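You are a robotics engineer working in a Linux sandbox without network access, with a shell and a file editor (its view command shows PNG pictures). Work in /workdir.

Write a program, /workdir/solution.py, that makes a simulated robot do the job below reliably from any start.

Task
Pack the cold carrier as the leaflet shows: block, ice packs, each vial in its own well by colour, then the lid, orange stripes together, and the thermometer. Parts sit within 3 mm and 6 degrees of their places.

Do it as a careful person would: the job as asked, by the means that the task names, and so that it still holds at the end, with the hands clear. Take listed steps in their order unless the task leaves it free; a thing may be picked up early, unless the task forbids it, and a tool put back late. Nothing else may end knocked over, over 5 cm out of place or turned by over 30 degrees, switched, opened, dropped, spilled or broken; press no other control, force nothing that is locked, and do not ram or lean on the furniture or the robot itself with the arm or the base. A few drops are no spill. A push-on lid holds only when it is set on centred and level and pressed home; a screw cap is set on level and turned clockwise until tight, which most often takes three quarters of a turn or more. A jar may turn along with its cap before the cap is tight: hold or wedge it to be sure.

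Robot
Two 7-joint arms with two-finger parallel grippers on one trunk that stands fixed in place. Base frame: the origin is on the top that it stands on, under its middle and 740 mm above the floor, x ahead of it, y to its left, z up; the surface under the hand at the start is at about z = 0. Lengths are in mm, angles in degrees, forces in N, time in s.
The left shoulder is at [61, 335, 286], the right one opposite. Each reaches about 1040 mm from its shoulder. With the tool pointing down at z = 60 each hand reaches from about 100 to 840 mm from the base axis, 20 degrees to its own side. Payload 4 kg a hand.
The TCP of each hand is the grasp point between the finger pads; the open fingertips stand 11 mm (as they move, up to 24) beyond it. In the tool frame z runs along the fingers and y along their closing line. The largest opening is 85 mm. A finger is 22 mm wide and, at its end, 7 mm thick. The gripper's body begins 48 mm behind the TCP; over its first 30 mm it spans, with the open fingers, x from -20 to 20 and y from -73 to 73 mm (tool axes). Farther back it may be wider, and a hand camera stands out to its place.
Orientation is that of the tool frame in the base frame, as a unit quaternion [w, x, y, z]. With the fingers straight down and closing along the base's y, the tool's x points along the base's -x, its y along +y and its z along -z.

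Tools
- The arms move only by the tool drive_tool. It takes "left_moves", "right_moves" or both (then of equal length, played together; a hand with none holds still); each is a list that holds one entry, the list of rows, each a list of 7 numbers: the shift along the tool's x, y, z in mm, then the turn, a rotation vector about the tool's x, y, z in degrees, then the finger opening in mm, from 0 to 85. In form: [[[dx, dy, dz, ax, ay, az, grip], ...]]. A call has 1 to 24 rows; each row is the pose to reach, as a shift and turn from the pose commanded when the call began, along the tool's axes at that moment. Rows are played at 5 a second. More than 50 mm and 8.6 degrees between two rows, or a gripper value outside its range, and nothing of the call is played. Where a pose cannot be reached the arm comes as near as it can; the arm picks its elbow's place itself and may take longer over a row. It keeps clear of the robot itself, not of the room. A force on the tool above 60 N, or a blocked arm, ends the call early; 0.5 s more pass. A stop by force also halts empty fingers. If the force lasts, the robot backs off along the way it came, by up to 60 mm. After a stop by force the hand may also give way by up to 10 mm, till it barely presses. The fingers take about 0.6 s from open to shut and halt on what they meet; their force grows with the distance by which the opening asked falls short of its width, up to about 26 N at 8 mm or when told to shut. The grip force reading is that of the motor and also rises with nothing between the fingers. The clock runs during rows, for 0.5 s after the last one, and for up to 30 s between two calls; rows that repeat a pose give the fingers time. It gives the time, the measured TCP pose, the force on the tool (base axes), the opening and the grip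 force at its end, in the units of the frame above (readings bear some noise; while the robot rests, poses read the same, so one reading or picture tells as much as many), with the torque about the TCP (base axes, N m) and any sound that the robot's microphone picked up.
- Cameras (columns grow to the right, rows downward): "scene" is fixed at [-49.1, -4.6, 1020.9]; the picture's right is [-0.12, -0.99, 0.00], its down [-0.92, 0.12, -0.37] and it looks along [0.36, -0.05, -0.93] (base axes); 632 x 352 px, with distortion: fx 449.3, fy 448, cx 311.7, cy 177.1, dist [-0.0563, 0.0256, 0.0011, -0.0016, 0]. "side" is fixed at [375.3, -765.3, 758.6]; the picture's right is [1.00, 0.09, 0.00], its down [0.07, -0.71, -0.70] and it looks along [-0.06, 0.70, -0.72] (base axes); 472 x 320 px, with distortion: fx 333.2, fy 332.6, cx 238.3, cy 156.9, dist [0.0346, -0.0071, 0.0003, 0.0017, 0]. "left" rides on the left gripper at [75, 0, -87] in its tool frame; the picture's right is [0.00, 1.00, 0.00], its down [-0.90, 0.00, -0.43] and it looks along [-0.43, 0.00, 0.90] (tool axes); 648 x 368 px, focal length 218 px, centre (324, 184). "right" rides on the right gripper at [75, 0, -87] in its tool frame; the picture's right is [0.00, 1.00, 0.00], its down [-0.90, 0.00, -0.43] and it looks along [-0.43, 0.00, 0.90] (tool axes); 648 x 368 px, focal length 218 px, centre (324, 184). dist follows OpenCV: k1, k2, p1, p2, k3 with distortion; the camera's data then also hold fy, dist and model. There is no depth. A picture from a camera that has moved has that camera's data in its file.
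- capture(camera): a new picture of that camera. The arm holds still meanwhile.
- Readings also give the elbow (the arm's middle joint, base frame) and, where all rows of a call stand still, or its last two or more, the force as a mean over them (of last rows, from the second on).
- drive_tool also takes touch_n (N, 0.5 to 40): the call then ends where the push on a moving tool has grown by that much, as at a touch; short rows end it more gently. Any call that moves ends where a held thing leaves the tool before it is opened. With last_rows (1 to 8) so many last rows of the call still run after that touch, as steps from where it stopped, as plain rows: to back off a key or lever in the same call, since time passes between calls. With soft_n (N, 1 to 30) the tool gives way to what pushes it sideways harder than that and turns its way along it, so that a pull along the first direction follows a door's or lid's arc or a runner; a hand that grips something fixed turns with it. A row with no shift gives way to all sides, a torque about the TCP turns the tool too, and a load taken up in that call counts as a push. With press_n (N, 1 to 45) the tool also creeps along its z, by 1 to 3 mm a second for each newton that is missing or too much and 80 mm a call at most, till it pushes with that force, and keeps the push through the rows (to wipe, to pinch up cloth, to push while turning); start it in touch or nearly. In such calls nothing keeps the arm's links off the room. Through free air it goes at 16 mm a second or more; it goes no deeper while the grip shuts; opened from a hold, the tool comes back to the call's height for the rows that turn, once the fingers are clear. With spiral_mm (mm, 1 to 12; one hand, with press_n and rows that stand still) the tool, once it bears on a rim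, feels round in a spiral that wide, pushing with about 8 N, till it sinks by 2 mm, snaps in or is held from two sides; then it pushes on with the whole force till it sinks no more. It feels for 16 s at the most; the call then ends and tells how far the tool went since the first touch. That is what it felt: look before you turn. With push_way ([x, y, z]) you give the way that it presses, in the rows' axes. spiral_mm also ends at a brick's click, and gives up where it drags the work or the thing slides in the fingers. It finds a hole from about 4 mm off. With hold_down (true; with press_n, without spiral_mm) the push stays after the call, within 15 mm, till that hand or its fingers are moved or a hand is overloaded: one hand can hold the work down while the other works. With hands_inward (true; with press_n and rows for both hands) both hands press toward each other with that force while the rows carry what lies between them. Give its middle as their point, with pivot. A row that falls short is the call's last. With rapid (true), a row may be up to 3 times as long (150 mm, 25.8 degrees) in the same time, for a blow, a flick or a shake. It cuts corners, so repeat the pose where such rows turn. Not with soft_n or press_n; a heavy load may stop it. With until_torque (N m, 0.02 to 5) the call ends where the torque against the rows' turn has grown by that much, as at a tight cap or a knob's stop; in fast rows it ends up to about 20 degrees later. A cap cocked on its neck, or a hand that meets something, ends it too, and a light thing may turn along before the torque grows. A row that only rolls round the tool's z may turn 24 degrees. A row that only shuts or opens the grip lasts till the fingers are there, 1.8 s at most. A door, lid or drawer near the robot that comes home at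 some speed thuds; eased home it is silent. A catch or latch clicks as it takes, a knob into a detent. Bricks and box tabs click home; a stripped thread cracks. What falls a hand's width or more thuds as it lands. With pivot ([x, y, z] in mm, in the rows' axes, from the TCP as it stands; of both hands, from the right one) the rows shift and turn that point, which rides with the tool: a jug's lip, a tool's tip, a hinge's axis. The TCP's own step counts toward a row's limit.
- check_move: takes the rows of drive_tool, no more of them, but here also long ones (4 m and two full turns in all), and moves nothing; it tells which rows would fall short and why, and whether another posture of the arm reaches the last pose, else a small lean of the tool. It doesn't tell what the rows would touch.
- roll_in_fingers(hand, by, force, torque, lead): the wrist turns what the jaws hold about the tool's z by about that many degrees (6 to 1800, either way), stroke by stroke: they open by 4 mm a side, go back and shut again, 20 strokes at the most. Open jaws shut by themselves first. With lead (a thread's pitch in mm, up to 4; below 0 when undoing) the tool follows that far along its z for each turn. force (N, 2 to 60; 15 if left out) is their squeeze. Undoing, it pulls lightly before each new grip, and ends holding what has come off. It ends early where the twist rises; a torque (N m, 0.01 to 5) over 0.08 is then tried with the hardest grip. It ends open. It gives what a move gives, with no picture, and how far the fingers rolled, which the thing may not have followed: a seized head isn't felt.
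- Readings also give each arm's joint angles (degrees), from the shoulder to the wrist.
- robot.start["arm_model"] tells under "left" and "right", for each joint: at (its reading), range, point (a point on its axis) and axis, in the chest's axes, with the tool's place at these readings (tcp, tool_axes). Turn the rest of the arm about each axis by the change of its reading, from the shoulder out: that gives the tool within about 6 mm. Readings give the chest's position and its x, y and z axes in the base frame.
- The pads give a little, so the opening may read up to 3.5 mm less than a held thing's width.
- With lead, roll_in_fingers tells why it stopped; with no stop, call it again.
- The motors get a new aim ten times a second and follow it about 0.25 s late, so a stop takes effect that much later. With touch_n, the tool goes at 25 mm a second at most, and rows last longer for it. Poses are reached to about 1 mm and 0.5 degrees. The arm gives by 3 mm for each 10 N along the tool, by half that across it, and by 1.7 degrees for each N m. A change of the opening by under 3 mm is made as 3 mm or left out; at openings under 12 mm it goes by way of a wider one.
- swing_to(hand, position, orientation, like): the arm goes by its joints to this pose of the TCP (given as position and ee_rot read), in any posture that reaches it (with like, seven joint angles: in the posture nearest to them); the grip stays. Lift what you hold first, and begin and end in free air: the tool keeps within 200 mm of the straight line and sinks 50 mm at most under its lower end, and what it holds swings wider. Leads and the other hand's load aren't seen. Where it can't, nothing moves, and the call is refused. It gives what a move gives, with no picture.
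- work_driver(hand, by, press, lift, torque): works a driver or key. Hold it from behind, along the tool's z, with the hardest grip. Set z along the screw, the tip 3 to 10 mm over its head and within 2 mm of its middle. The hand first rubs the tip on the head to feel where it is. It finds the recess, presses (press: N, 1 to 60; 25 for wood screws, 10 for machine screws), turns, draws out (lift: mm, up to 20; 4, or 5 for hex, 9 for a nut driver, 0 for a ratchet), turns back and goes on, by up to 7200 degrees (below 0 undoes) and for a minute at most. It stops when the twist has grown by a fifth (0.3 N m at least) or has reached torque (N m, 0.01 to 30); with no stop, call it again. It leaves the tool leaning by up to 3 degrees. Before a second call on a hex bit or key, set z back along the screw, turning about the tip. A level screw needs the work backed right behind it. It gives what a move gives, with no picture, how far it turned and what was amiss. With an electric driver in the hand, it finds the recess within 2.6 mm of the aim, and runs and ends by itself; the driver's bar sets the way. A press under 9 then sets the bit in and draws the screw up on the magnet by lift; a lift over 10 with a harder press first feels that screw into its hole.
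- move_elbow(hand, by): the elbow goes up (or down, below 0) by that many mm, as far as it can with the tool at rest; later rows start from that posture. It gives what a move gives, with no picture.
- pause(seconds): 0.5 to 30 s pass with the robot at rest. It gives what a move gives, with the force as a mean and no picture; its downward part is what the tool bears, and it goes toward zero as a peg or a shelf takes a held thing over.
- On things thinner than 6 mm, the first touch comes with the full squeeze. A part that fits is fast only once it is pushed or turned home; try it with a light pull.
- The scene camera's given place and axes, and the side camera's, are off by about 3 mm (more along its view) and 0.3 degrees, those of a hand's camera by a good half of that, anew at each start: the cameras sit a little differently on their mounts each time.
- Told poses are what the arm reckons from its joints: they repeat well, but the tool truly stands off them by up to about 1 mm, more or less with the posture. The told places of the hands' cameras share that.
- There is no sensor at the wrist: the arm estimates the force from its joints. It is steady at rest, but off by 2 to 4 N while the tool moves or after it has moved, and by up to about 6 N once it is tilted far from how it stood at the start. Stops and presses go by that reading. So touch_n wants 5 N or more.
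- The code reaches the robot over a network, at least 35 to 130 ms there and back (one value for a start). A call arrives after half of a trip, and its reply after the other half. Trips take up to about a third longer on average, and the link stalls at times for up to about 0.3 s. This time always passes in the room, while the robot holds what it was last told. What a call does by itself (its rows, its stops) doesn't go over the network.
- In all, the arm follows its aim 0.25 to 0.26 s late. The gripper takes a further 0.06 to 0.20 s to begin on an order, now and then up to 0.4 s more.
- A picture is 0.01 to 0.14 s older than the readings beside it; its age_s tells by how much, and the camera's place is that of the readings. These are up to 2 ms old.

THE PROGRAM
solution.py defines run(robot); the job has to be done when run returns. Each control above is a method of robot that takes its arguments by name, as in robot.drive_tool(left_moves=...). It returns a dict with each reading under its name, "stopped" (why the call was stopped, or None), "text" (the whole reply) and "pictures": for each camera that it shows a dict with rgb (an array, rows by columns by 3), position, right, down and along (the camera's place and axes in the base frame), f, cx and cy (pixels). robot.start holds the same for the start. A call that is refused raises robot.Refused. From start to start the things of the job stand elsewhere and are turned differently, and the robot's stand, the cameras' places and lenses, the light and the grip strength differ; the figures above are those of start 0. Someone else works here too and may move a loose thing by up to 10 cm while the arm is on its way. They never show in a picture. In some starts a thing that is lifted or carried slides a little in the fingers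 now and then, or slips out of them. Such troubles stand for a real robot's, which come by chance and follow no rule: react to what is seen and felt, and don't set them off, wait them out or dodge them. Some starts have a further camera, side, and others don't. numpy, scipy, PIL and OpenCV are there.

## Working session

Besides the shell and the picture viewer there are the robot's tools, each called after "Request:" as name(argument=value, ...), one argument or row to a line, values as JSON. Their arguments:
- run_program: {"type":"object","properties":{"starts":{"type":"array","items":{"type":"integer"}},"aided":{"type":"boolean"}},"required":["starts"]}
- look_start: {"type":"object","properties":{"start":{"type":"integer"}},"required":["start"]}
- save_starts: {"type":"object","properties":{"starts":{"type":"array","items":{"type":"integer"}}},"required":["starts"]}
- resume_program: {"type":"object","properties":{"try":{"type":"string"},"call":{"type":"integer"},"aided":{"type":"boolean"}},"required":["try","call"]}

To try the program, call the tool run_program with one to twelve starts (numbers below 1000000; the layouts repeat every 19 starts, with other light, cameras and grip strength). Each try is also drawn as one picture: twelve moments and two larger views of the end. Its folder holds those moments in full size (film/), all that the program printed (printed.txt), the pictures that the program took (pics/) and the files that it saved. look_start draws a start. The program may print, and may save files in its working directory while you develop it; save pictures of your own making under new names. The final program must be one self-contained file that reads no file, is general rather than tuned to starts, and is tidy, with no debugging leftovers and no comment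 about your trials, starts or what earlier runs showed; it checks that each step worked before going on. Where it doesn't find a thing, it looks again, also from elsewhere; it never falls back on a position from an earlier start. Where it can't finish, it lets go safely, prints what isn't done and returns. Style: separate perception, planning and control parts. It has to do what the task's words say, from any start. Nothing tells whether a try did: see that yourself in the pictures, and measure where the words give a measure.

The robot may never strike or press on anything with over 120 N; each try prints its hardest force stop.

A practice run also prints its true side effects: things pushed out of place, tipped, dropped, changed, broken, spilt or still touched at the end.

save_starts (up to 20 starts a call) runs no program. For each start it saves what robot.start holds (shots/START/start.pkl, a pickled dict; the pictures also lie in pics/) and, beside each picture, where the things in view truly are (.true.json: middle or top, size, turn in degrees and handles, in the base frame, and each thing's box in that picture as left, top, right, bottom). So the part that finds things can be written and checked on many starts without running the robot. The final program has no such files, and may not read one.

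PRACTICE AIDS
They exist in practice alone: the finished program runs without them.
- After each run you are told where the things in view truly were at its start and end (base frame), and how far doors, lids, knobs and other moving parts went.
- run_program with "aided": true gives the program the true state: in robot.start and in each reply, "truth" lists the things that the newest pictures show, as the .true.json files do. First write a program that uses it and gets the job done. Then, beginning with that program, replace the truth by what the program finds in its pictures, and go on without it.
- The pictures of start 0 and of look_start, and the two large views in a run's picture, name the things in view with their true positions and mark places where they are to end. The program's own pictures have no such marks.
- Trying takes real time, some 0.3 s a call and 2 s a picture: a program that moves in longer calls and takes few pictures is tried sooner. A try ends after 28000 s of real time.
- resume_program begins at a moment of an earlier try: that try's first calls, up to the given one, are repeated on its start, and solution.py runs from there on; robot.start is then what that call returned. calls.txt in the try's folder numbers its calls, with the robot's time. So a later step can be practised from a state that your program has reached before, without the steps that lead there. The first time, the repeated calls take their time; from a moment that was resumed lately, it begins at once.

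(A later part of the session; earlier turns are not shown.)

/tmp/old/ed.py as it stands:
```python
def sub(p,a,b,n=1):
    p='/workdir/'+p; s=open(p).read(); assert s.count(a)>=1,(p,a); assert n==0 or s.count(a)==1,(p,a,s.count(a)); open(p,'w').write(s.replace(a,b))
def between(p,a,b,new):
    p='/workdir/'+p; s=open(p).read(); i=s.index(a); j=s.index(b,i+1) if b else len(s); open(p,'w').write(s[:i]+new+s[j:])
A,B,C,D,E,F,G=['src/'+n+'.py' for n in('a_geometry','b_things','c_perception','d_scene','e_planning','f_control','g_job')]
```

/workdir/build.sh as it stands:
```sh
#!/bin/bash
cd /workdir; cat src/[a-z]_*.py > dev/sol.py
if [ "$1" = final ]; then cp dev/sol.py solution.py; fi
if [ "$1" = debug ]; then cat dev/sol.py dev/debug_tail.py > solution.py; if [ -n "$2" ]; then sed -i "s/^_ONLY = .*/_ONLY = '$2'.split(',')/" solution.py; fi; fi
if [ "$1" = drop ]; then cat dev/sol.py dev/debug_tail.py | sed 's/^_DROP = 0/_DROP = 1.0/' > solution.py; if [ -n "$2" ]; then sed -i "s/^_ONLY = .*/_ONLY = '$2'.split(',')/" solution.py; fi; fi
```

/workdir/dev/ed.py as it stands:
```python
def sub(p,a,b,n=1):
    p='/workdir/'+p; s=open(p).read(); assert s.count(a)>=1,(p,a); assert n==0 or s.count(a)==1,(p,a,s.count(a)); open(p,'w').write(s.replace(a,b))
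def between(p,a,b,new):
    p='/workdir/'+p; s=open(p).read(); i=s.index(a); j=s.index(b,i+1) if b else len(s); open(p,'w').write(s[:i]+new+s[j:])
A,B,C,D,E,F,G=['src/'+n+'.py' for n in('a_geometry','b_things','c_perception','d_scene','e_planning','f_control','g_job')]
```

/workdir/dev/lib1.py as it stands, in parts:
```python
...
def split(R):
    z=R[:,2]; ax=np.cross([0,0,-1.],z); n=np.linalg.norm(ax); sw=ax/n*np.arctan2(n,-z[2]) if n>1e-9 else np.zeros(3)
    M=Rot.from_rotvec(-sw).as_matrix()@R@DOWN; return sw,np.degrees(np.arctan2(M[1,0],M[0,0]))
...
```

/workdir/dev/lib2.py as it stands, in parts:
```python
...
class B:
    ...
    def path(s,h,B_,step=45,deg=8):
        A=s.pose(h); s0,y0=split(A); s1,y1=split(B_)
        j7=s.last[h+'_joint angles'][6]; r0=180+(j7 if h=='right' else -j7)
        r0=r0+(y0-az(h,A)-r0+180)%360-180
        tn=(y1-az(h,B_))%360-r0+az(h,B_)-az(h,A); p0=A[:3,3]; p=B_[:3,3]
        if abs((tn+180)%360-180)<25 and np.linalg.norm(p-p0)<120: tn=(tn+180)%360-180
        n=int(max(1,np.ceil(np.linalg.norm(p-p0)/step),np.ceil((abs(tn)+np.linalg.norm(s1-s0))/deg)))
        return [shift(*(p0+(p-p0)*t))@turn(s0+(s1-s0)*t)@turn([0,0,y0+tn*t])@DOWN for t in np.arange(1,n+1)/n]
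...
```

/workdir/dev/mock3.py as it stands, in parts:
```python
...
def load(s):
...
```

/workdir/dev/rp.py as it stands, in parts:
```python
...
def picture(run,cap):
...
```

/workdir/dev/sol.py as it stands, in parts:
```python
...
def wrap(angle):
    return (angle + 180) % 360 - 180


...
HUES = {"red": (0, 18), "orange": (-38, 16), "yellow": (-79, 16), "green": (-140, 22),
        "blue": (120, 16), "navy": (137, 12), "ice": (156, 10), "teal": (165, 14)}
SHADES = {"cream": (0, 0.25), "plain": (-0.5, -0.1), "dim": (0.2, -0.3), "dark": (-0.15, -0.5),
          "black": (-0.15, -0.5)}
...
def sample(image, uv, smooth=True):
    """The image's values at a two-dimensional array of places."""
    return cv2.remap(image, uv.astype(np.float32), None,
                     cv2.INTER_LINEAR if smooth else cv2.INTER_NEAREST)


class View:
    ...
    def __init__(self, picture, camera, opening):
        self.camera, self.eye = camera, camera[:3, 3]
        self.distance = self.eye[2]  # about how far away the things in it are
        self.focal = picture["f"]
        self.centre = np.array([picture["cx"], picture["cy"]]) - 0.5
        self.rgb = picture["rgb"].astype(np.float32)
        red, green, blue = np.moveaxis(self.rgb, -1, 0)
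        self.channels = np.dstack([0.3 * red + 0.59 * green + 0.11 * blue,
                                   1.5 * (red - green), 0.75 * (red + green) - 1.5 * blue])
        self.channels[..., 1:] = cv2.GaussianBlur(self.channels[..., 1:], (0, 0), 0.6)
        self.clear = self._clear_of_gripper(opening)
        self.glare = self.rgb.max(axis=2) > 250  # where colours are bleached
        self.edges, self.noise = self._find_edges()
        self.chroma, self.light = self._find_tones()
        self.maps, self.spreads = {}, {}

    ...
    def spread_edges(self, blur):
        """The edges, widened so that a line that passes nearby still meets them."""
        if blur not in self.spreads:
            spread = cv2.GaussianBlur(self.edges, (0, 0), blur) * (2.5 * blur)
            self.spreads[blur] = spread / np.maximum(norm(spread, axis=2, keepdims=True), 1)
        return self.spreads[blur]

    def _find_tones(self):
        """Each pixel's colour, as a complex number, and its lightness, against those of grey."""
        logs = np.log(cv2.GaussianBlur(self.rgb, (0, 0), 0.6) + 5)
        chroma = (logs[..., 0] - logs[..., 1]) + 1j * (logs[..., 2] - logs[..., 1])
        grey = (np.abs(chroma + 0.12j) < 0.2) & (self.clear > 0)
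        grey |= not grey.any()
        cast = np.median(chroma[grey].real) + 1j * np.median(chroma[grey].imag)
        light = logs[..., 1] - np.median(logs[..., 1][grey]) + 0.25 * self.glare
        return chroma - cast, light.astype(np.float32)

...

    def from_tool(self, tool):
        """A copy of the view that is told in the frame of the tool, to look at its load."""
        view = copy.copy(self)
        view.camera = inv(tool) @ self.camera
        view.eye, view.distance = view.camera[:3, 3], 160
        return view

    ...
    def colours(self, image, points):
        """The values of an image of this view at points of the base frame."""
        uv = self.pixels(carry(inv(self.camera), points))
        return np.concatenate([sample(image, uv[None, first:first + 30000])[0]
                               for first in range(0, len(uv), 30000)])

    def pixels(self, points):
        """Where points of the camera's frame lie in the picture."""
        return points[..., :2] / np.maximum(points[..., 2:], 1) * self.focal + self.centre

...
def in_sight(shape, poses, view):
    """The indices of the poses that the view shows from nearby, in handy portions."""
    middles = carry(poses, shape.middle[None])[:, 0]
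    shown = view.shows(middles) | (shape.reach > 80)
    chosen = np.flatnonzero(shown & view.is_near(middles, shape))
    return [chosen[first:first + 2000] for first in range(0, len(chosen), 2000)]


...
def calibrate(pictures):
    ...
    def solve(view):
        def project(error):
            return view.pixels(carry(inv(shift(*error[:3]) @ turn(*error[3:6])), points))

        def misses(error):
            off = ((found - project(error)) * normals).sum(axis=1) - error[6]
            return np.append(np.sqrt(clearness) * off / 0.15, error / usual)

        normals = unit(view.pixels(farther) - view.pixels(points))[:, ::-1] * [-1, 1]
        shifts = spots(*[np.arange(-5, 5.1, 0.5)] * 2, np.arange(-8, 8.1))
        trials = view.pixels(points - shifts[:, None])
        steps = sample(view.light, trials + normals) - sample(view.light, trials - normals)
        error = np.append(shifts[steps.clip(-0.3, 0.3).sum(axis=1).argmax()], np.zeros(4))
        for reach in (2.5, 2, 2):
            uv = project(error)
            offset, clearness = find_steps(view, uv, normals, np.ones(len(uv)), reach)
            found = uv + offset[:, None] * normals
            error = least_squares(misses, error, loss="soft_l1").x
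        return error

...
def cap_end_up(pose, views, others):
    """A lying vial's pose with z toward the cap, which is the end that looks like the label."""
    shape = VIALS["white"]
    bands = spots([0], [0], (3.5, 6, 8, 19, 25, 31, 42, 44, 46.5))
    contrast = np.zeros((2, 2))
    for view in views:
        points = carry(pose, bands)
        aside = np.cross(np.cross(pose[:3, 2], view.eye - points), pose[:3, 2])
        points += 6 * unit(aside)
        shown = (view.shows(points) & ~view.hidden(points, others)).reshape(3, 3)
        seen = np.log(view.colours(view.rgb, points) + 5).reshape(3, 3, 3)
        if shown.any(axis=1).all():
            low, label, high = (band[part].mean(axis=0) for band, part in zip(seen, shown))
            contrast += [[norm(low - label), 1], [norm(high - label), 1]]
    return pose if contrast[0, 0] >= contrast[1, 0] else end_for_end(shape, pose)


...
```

```bash
cd /workdir && export OMP_NUM_THREADS=1 OPENBLAS_NUM_THREADS=1 && cat > dev/e1.py <<'EOF'
from ed import *
sub(C,'''        self.rgb = picture["rgb"].astype(np.float32)
        red, green, blue = np.moveaxis(self.rgb, -1, 0)
''','''        self.rgb = picture["rgb"]
        red, green, blue = np.moveaxis(self.rgb.astype(np.float32), -1, 0)
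''')
sub(C,'''        self.chroma, self.light = self._find_tones()
''','''        self.cast, self.grey = self._find_grey()
''')
sub(C,'''            self.spreads[blur] = spread / np.maximum(norm(spread, axis=2, keepdims=True), 1)
''','''            self.spreads = {blur: spread / np.maximum(norm(spread, axis=2, keepdims=True), 1)}
''')
between(C,'''    def _find_tones(self):''','''    def from_tool(self, tool):''','''    def _raw_tones(self):
        logs = np.log(cv2.GaussianBlur(self.rgb.astype(np.float32), (0, 0), 0.6) + 5)
        return (logs[..., 0] - logs[..., 1]) + 1j * (logs[..., 2] - logs[..., 1]), logs[..., 1]

    def _find_grey(self):
        """The colour and the lightness that grey has in the picture."""
        chroma, light = self._raw_tones()
        grey = (np.abs(chroma + 0.12j) < 0.2) & (self.clear > 0)
        grey |= not grey.any()
        cast = np.median(chroma[grey].real) + 1j * np.median(chroma[grey].imag)
        return cast, np.median(light[grey])

    def tones(self):
        """Each pixel's colour, as a complex number, and its lightness, against those of grey."""
        chroma, light = self._raw_tones()
        return chroma - self.cast, (light - self.grey + 0.25 * self.glare).astype(np.float32)

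    def likeness(self, colour):
        """How much each pixel has that colour, from 0 to 1, whatever the light is like."""
        if colour not in self.maps:
            chroma, light = self.tones()
            vivid = np.clip((np.abs(chroma) - 0.14) / 0.16, 0, 1)
            if colour in HUES:
                hue, width = HUES[colour]
                off = wrap(np.angle(chroma, deg=True) - hue) / (width + 20 * self.glare)
                like = vivid * np.exp(-0.5 * off ** 2)
            else:
                start, full = SHADES[colour]
                like = (1 - vivid) * np.clip((light - start) / (full - start), 0, 1)
            self.maps[colour] = like.astype(np.float32)
        return self.maps[colour]

''')
sub(C,'''        trials = view.pixels(points - shifts[:, None])
        steps = sample(view.light, trials + normals) - sample(view.light, trials - normals)
''','''        trials, light = view.pixels(points - shifts[:, None]), view.tones()[1]
        steps = sample(light, trials + normals) - sample(light, trials - normals)
''')
sub(D,'''view.colours(view.rgb, points) + 5)''','''view.colours(view.rgb.astype(np.float32), points) + 5)''')
sub(C,'''    return [chosen[first:first + 2000] for first in range(0, len(chosen), 2000)]''','''    return [chosen[first:first + 600] for first in range(0, len(chosen), 600)]''')
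EOF
cd dev && python3 e1.py && cd .. && ./build.sh && cd dev && python3 mem2.py sol.py 055_start75934 /tmp/b.pkl && python3 -c "
import pickle,numpy as np
a,b=(pickle.load(open('/tmp/%s.pkl'%n,'rb')) for n in 'ab')
print({n:(None if a[n] is None and b[n] is None else float(np.abs(a[n]-b[n]).max())) for n in a})"
```

```text
import 93
views 204 {'rgb': ('uint8', 0.7), 'channels': ('float32', 2.9), 'clear': ('uint8', 0.2), 'glare': ('bool', 0.2), 'edges': ('float32', 1.9)}
base 263; leaflet 263; lid 282; first board 282; second board 282; basket 282; block 283; first ice pack 283; second ice pack 283; green vial 285; red vial 285; yellow vial 285; black vial 285; blue vial 285; thermometer 327; white vial 327; 
cpu 77 peak 327
{'base': 0.0, 'leaflet': 0.0, 'lid': 0.0, 'first board': 0.0, 'second board': 0.0, 'basket': 0.0, 'block': 0.0, 'first ice pack': 0.0, 'second ice pack': 0.0, 'green vial': 0.0, 'red vial': 0.0, 'yellow vial': 0.0, 'black vial': 0.0, 'blue vial': 0.0, 'thermometer': None, 'white vial': 0.0}
```

```bash
cd /workdir && python3 - <<'EOF'
import glob,os,cv2,numpy as np
fs=sorted(glob.glob('/workdir/runs/055_start75934/pics/*.png'),key=lambda f:int(os.path.basename(f).split('_')[0]))
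fs=[f for f in fs if 528<=int(os.path.basename(f).split('_')[0])<=592]
ims=[]
for f in fs:
    im=cv2.resize(cv2.imread(f)[100:290,224:424],None,fx=1.6,fy=1.6,interpolation=cv2.INTER_CUBIC); cv2.putText(im,os.path.basename(f)[:-4],(2,14),0,0.5,(0,255,255),1); ims.append(im)
while len(ims)%5: ims.append(ims[0]*0)
cv2.imwrite('/workdir/view/m.png',np.vstack([np.hstack(ims[i:i+5]) for i in range(0,len(ims),5)]))
EOF
tail -130 runs/055_start75934/calls.txt | head -85 | awk '{printf "%s %s %s; ", $1,$2,$4}'
```

```text
470 702.4 check_move; 471 703.8 drive_tool; 472 704.1 capture; 473 713.9 check_move; 474 715.5 drive_tool; 475 721.0 drive_tool; 476 722.8 drive_tool; 477 724.2 drive_tool; 478 724.6 check_move; 479 728.8 drive_tool; 480 731.9 drive_tool; 481 733.6 drive_tool; 482 735.2 drive_tool; 483 736.0 check_move; 484 739.6 drive_tool; 485 740.0 capture; 486 740.4 check_move; 487 741.8 drive_tool; 488 742.1 capture; 489 747.1 check_move; 490 750.2 drive_tool; 491 752.2 drive_tool; 492 754.0 drive_tool; 493 756.4 drive_tool; 494 756.8 check_move; 495 761.5 drive_tool; 496 761.8 capture; 497 762.2 check_move; 498 765.2 drive_tool; 499 765.5 capture; 500 766.0 check_move; 501 768.2 drive_tool; 502 768.6 capture; 503 772.0 drive_tool; 504 774.2 drive_tool; 505 776.8 drive_tool; 506 778.8 drive_tool; 507 780.4 drive_tool; 508 780.8 check_move; 509 782.6 drive_tool; 510 782.9 capture; 511 783.5 check_move; 512 785.9 drive_tool; 513 786.2 capture; 514 786.6 check_move; 515 788.3 drive_tool; 516 788.6 capture; 517 792.2 drive_tool; 518 793.8 drive_tool; 519 796.4 drive_tool; 520 798.4 drive_tool; 521 800.1 drive_tool; 522 800.5 check_move; 523 802.4 drive_tool; 524 802.7 capture; 525 803.1 check_move; 526 805.5 drive_tool; 527 805.9 capture; 528 806.4 check_move; 529 808.2 drive_tool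; 530 808.5 capture; 531 812.0 drive_tool; 532 813.9 drive_tool; 533 817.2 drive_tool; 534 819.3 drive_tool; 535 821.0 drive_tool; 536 822.6 drive_tool; 537 823.0 check_move; 538 825.2 drive_tool; 539 825.6 capture; 540 826.0 check_move; 541 827.5 drive_tool; 542 827.8 capture; 543 834.6 check_move; 544 840.2 drive_tool; 545 840.5 check_move; 546 844.2 drive_tool; 547 844.5 capture; 548 845.0 check_move; 549 846.4 drive_tool; 550 846.8 capture; 551 848.8 check_move; 552 851.6 drive_tool; 553 854.6 drive_tool; 554 856.7 drive_tool; 
```

View /workdir/view/m.png

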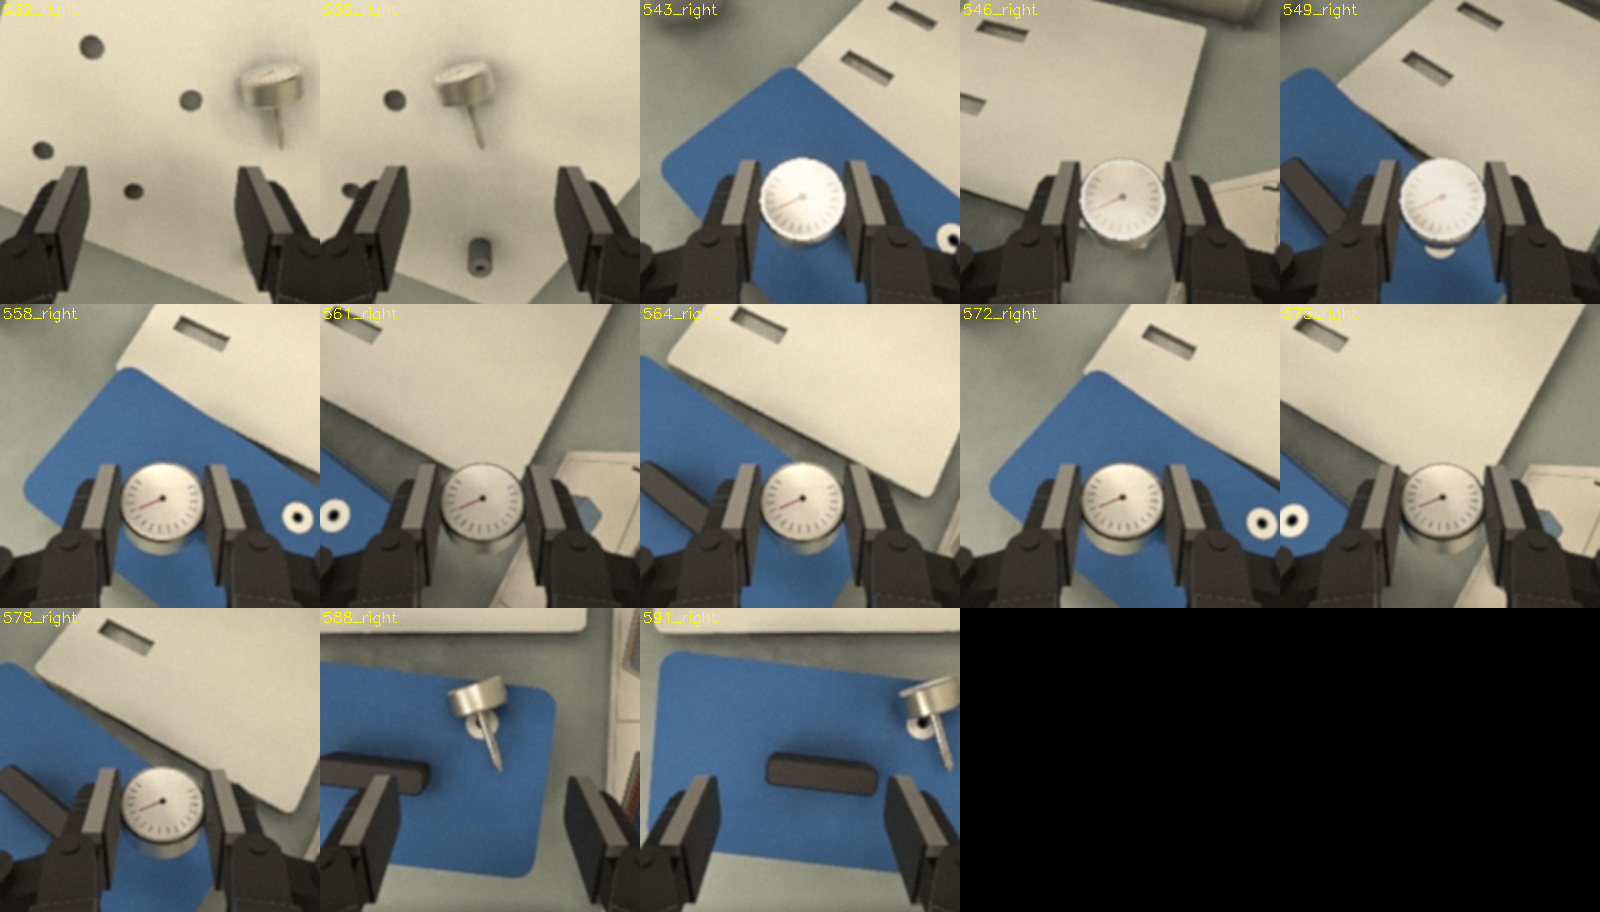

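```bash
cd /workdir && export OMP_NUM_THREADS=1 OPENBLAS_NUM_THREADS=1 && ./build.sh final && cp solution.py bak/final_4.py && grep -i -E "debug|pickle|truth|open\(" solution.py; awk 'length>100' solution.py; diff bak/final_3.py solution.py; cd dev && python3 mock.py "[3]" "[64]" | tail -2
```

```text
342,343c342,343
<         self.rgb = picture["rgb"].astype(np.float32)
<         red, green, blue = np.moveaxis(self.rgb, -1, 0)
---
>         self.rgb = picture["rgb"]
>         red, green, blue = np.moveaxis(self.rgb.astype(np.float32), -1, 0)
350c350
<         self.chroma, self.light = self._find_tones()
---
>         self.cast, self.grey = self._find_grey()
380c380
<             self.spreads[blur] = spread / np.maximum(norm(spread, axis=2, keepdims=True), 1)
---
>             self.spreads = {blur: spread / np.maximum(norm(spread, axis=2, keepdims=True), 1)}
383,386c383,389
<     def _find_tones(self):
<         """Each pixel's colour, as a complex number, and its lightness, against those of grey."""
<         logs = np.log(cv2.GaussianBlur(self.rgb, (0, 0), 0.6) + 5)
<         chroma = (logs[..., 0] - logs[..., 1]) + 1j * (logs[..., 2] - logs[..., 1])
---
>     def _raw_tones(self):
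>         logs = np.log(cv2.GaussianBlur(self.rgb.astype(np.float32), (0, 0), 0.6) + 5)
>         return (logs[..., 0] - logs[..., 1]) + 1j * (logs[..., 2] - logs[..., 1]), logs[..., 1]
> 
>     def _find_grey(self):
>         """The colour and the lightness that grey has in the picture."""
>         chroma, light = self._raw_tones()
390,391c393,398
<         light = logs[..., 1] - np.median(logs[..., 1][grey]) + 0.25 * self.glare
<         return chroma - cast, light.astype(np.float32)
---
>         return cast, np.median(light[grey])
> 
>     def tones(self):
>         """Each pixel's colour, as a complex number, and its lightness, against those of grey."""
>         chroma, light = self._raw_tones()
>         return chroma - self.cast, (light - self.grey + 0.25 * self.glare).astype(np.float32)
396c403,404
<             vivid = np.clip((np.abs(self.chroma) - 0.14) / 0.16, 0, 1)
---
>             chroma, light = self.tones()
>             vivid = np.clip((np.abs(chroma) - 0.14) / 0.16, 0, 1)
399c407
<                 off = wrap(np.angle(self.chroma, deg=True) - hue) / (width + 20 * self.glare)
---
>                 off = wrap(np.angle(chroma, deg=True) - hue) / (width + 20 * self.glare)
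403c411
<                 like = (1 - vivid) * np.clip((self.light - start) / (full - start), 0, 1)
---
>                 like = (1 - vivid) * np.clip((light - start) / (full - start), 0, 1)
548c556
<     return [chosen[first:first + 2000] for first in range(0, len(chosen), 2000)]
---
>     return [chosen[first:first + 600] for first in range(0, len(chosen), 600)]
794,795c802,803
<         trials = view.pixels(points - shifts[:, None])
<         steps = sample(view.light, trials + normals) - sample(view.light, trials - normals)
---
>         trials, light = view.pixels(points - shifts[:, None]), view.tones()[1]
>         steps = sample(light, trials + normals) - sample(light, trials - normals)
875c883
<         seen = np.log(view.colours(view.rgb, points) + 5).reshape(3, 3, 3)
---
>         seen = np.log(view.colours(view.rgb.astype(np.float32), points) + 5).reshape(3, 3, 3)
64 7 seed 3 ok calls 289 rows 2116 pics 119 swings 0 51s
```

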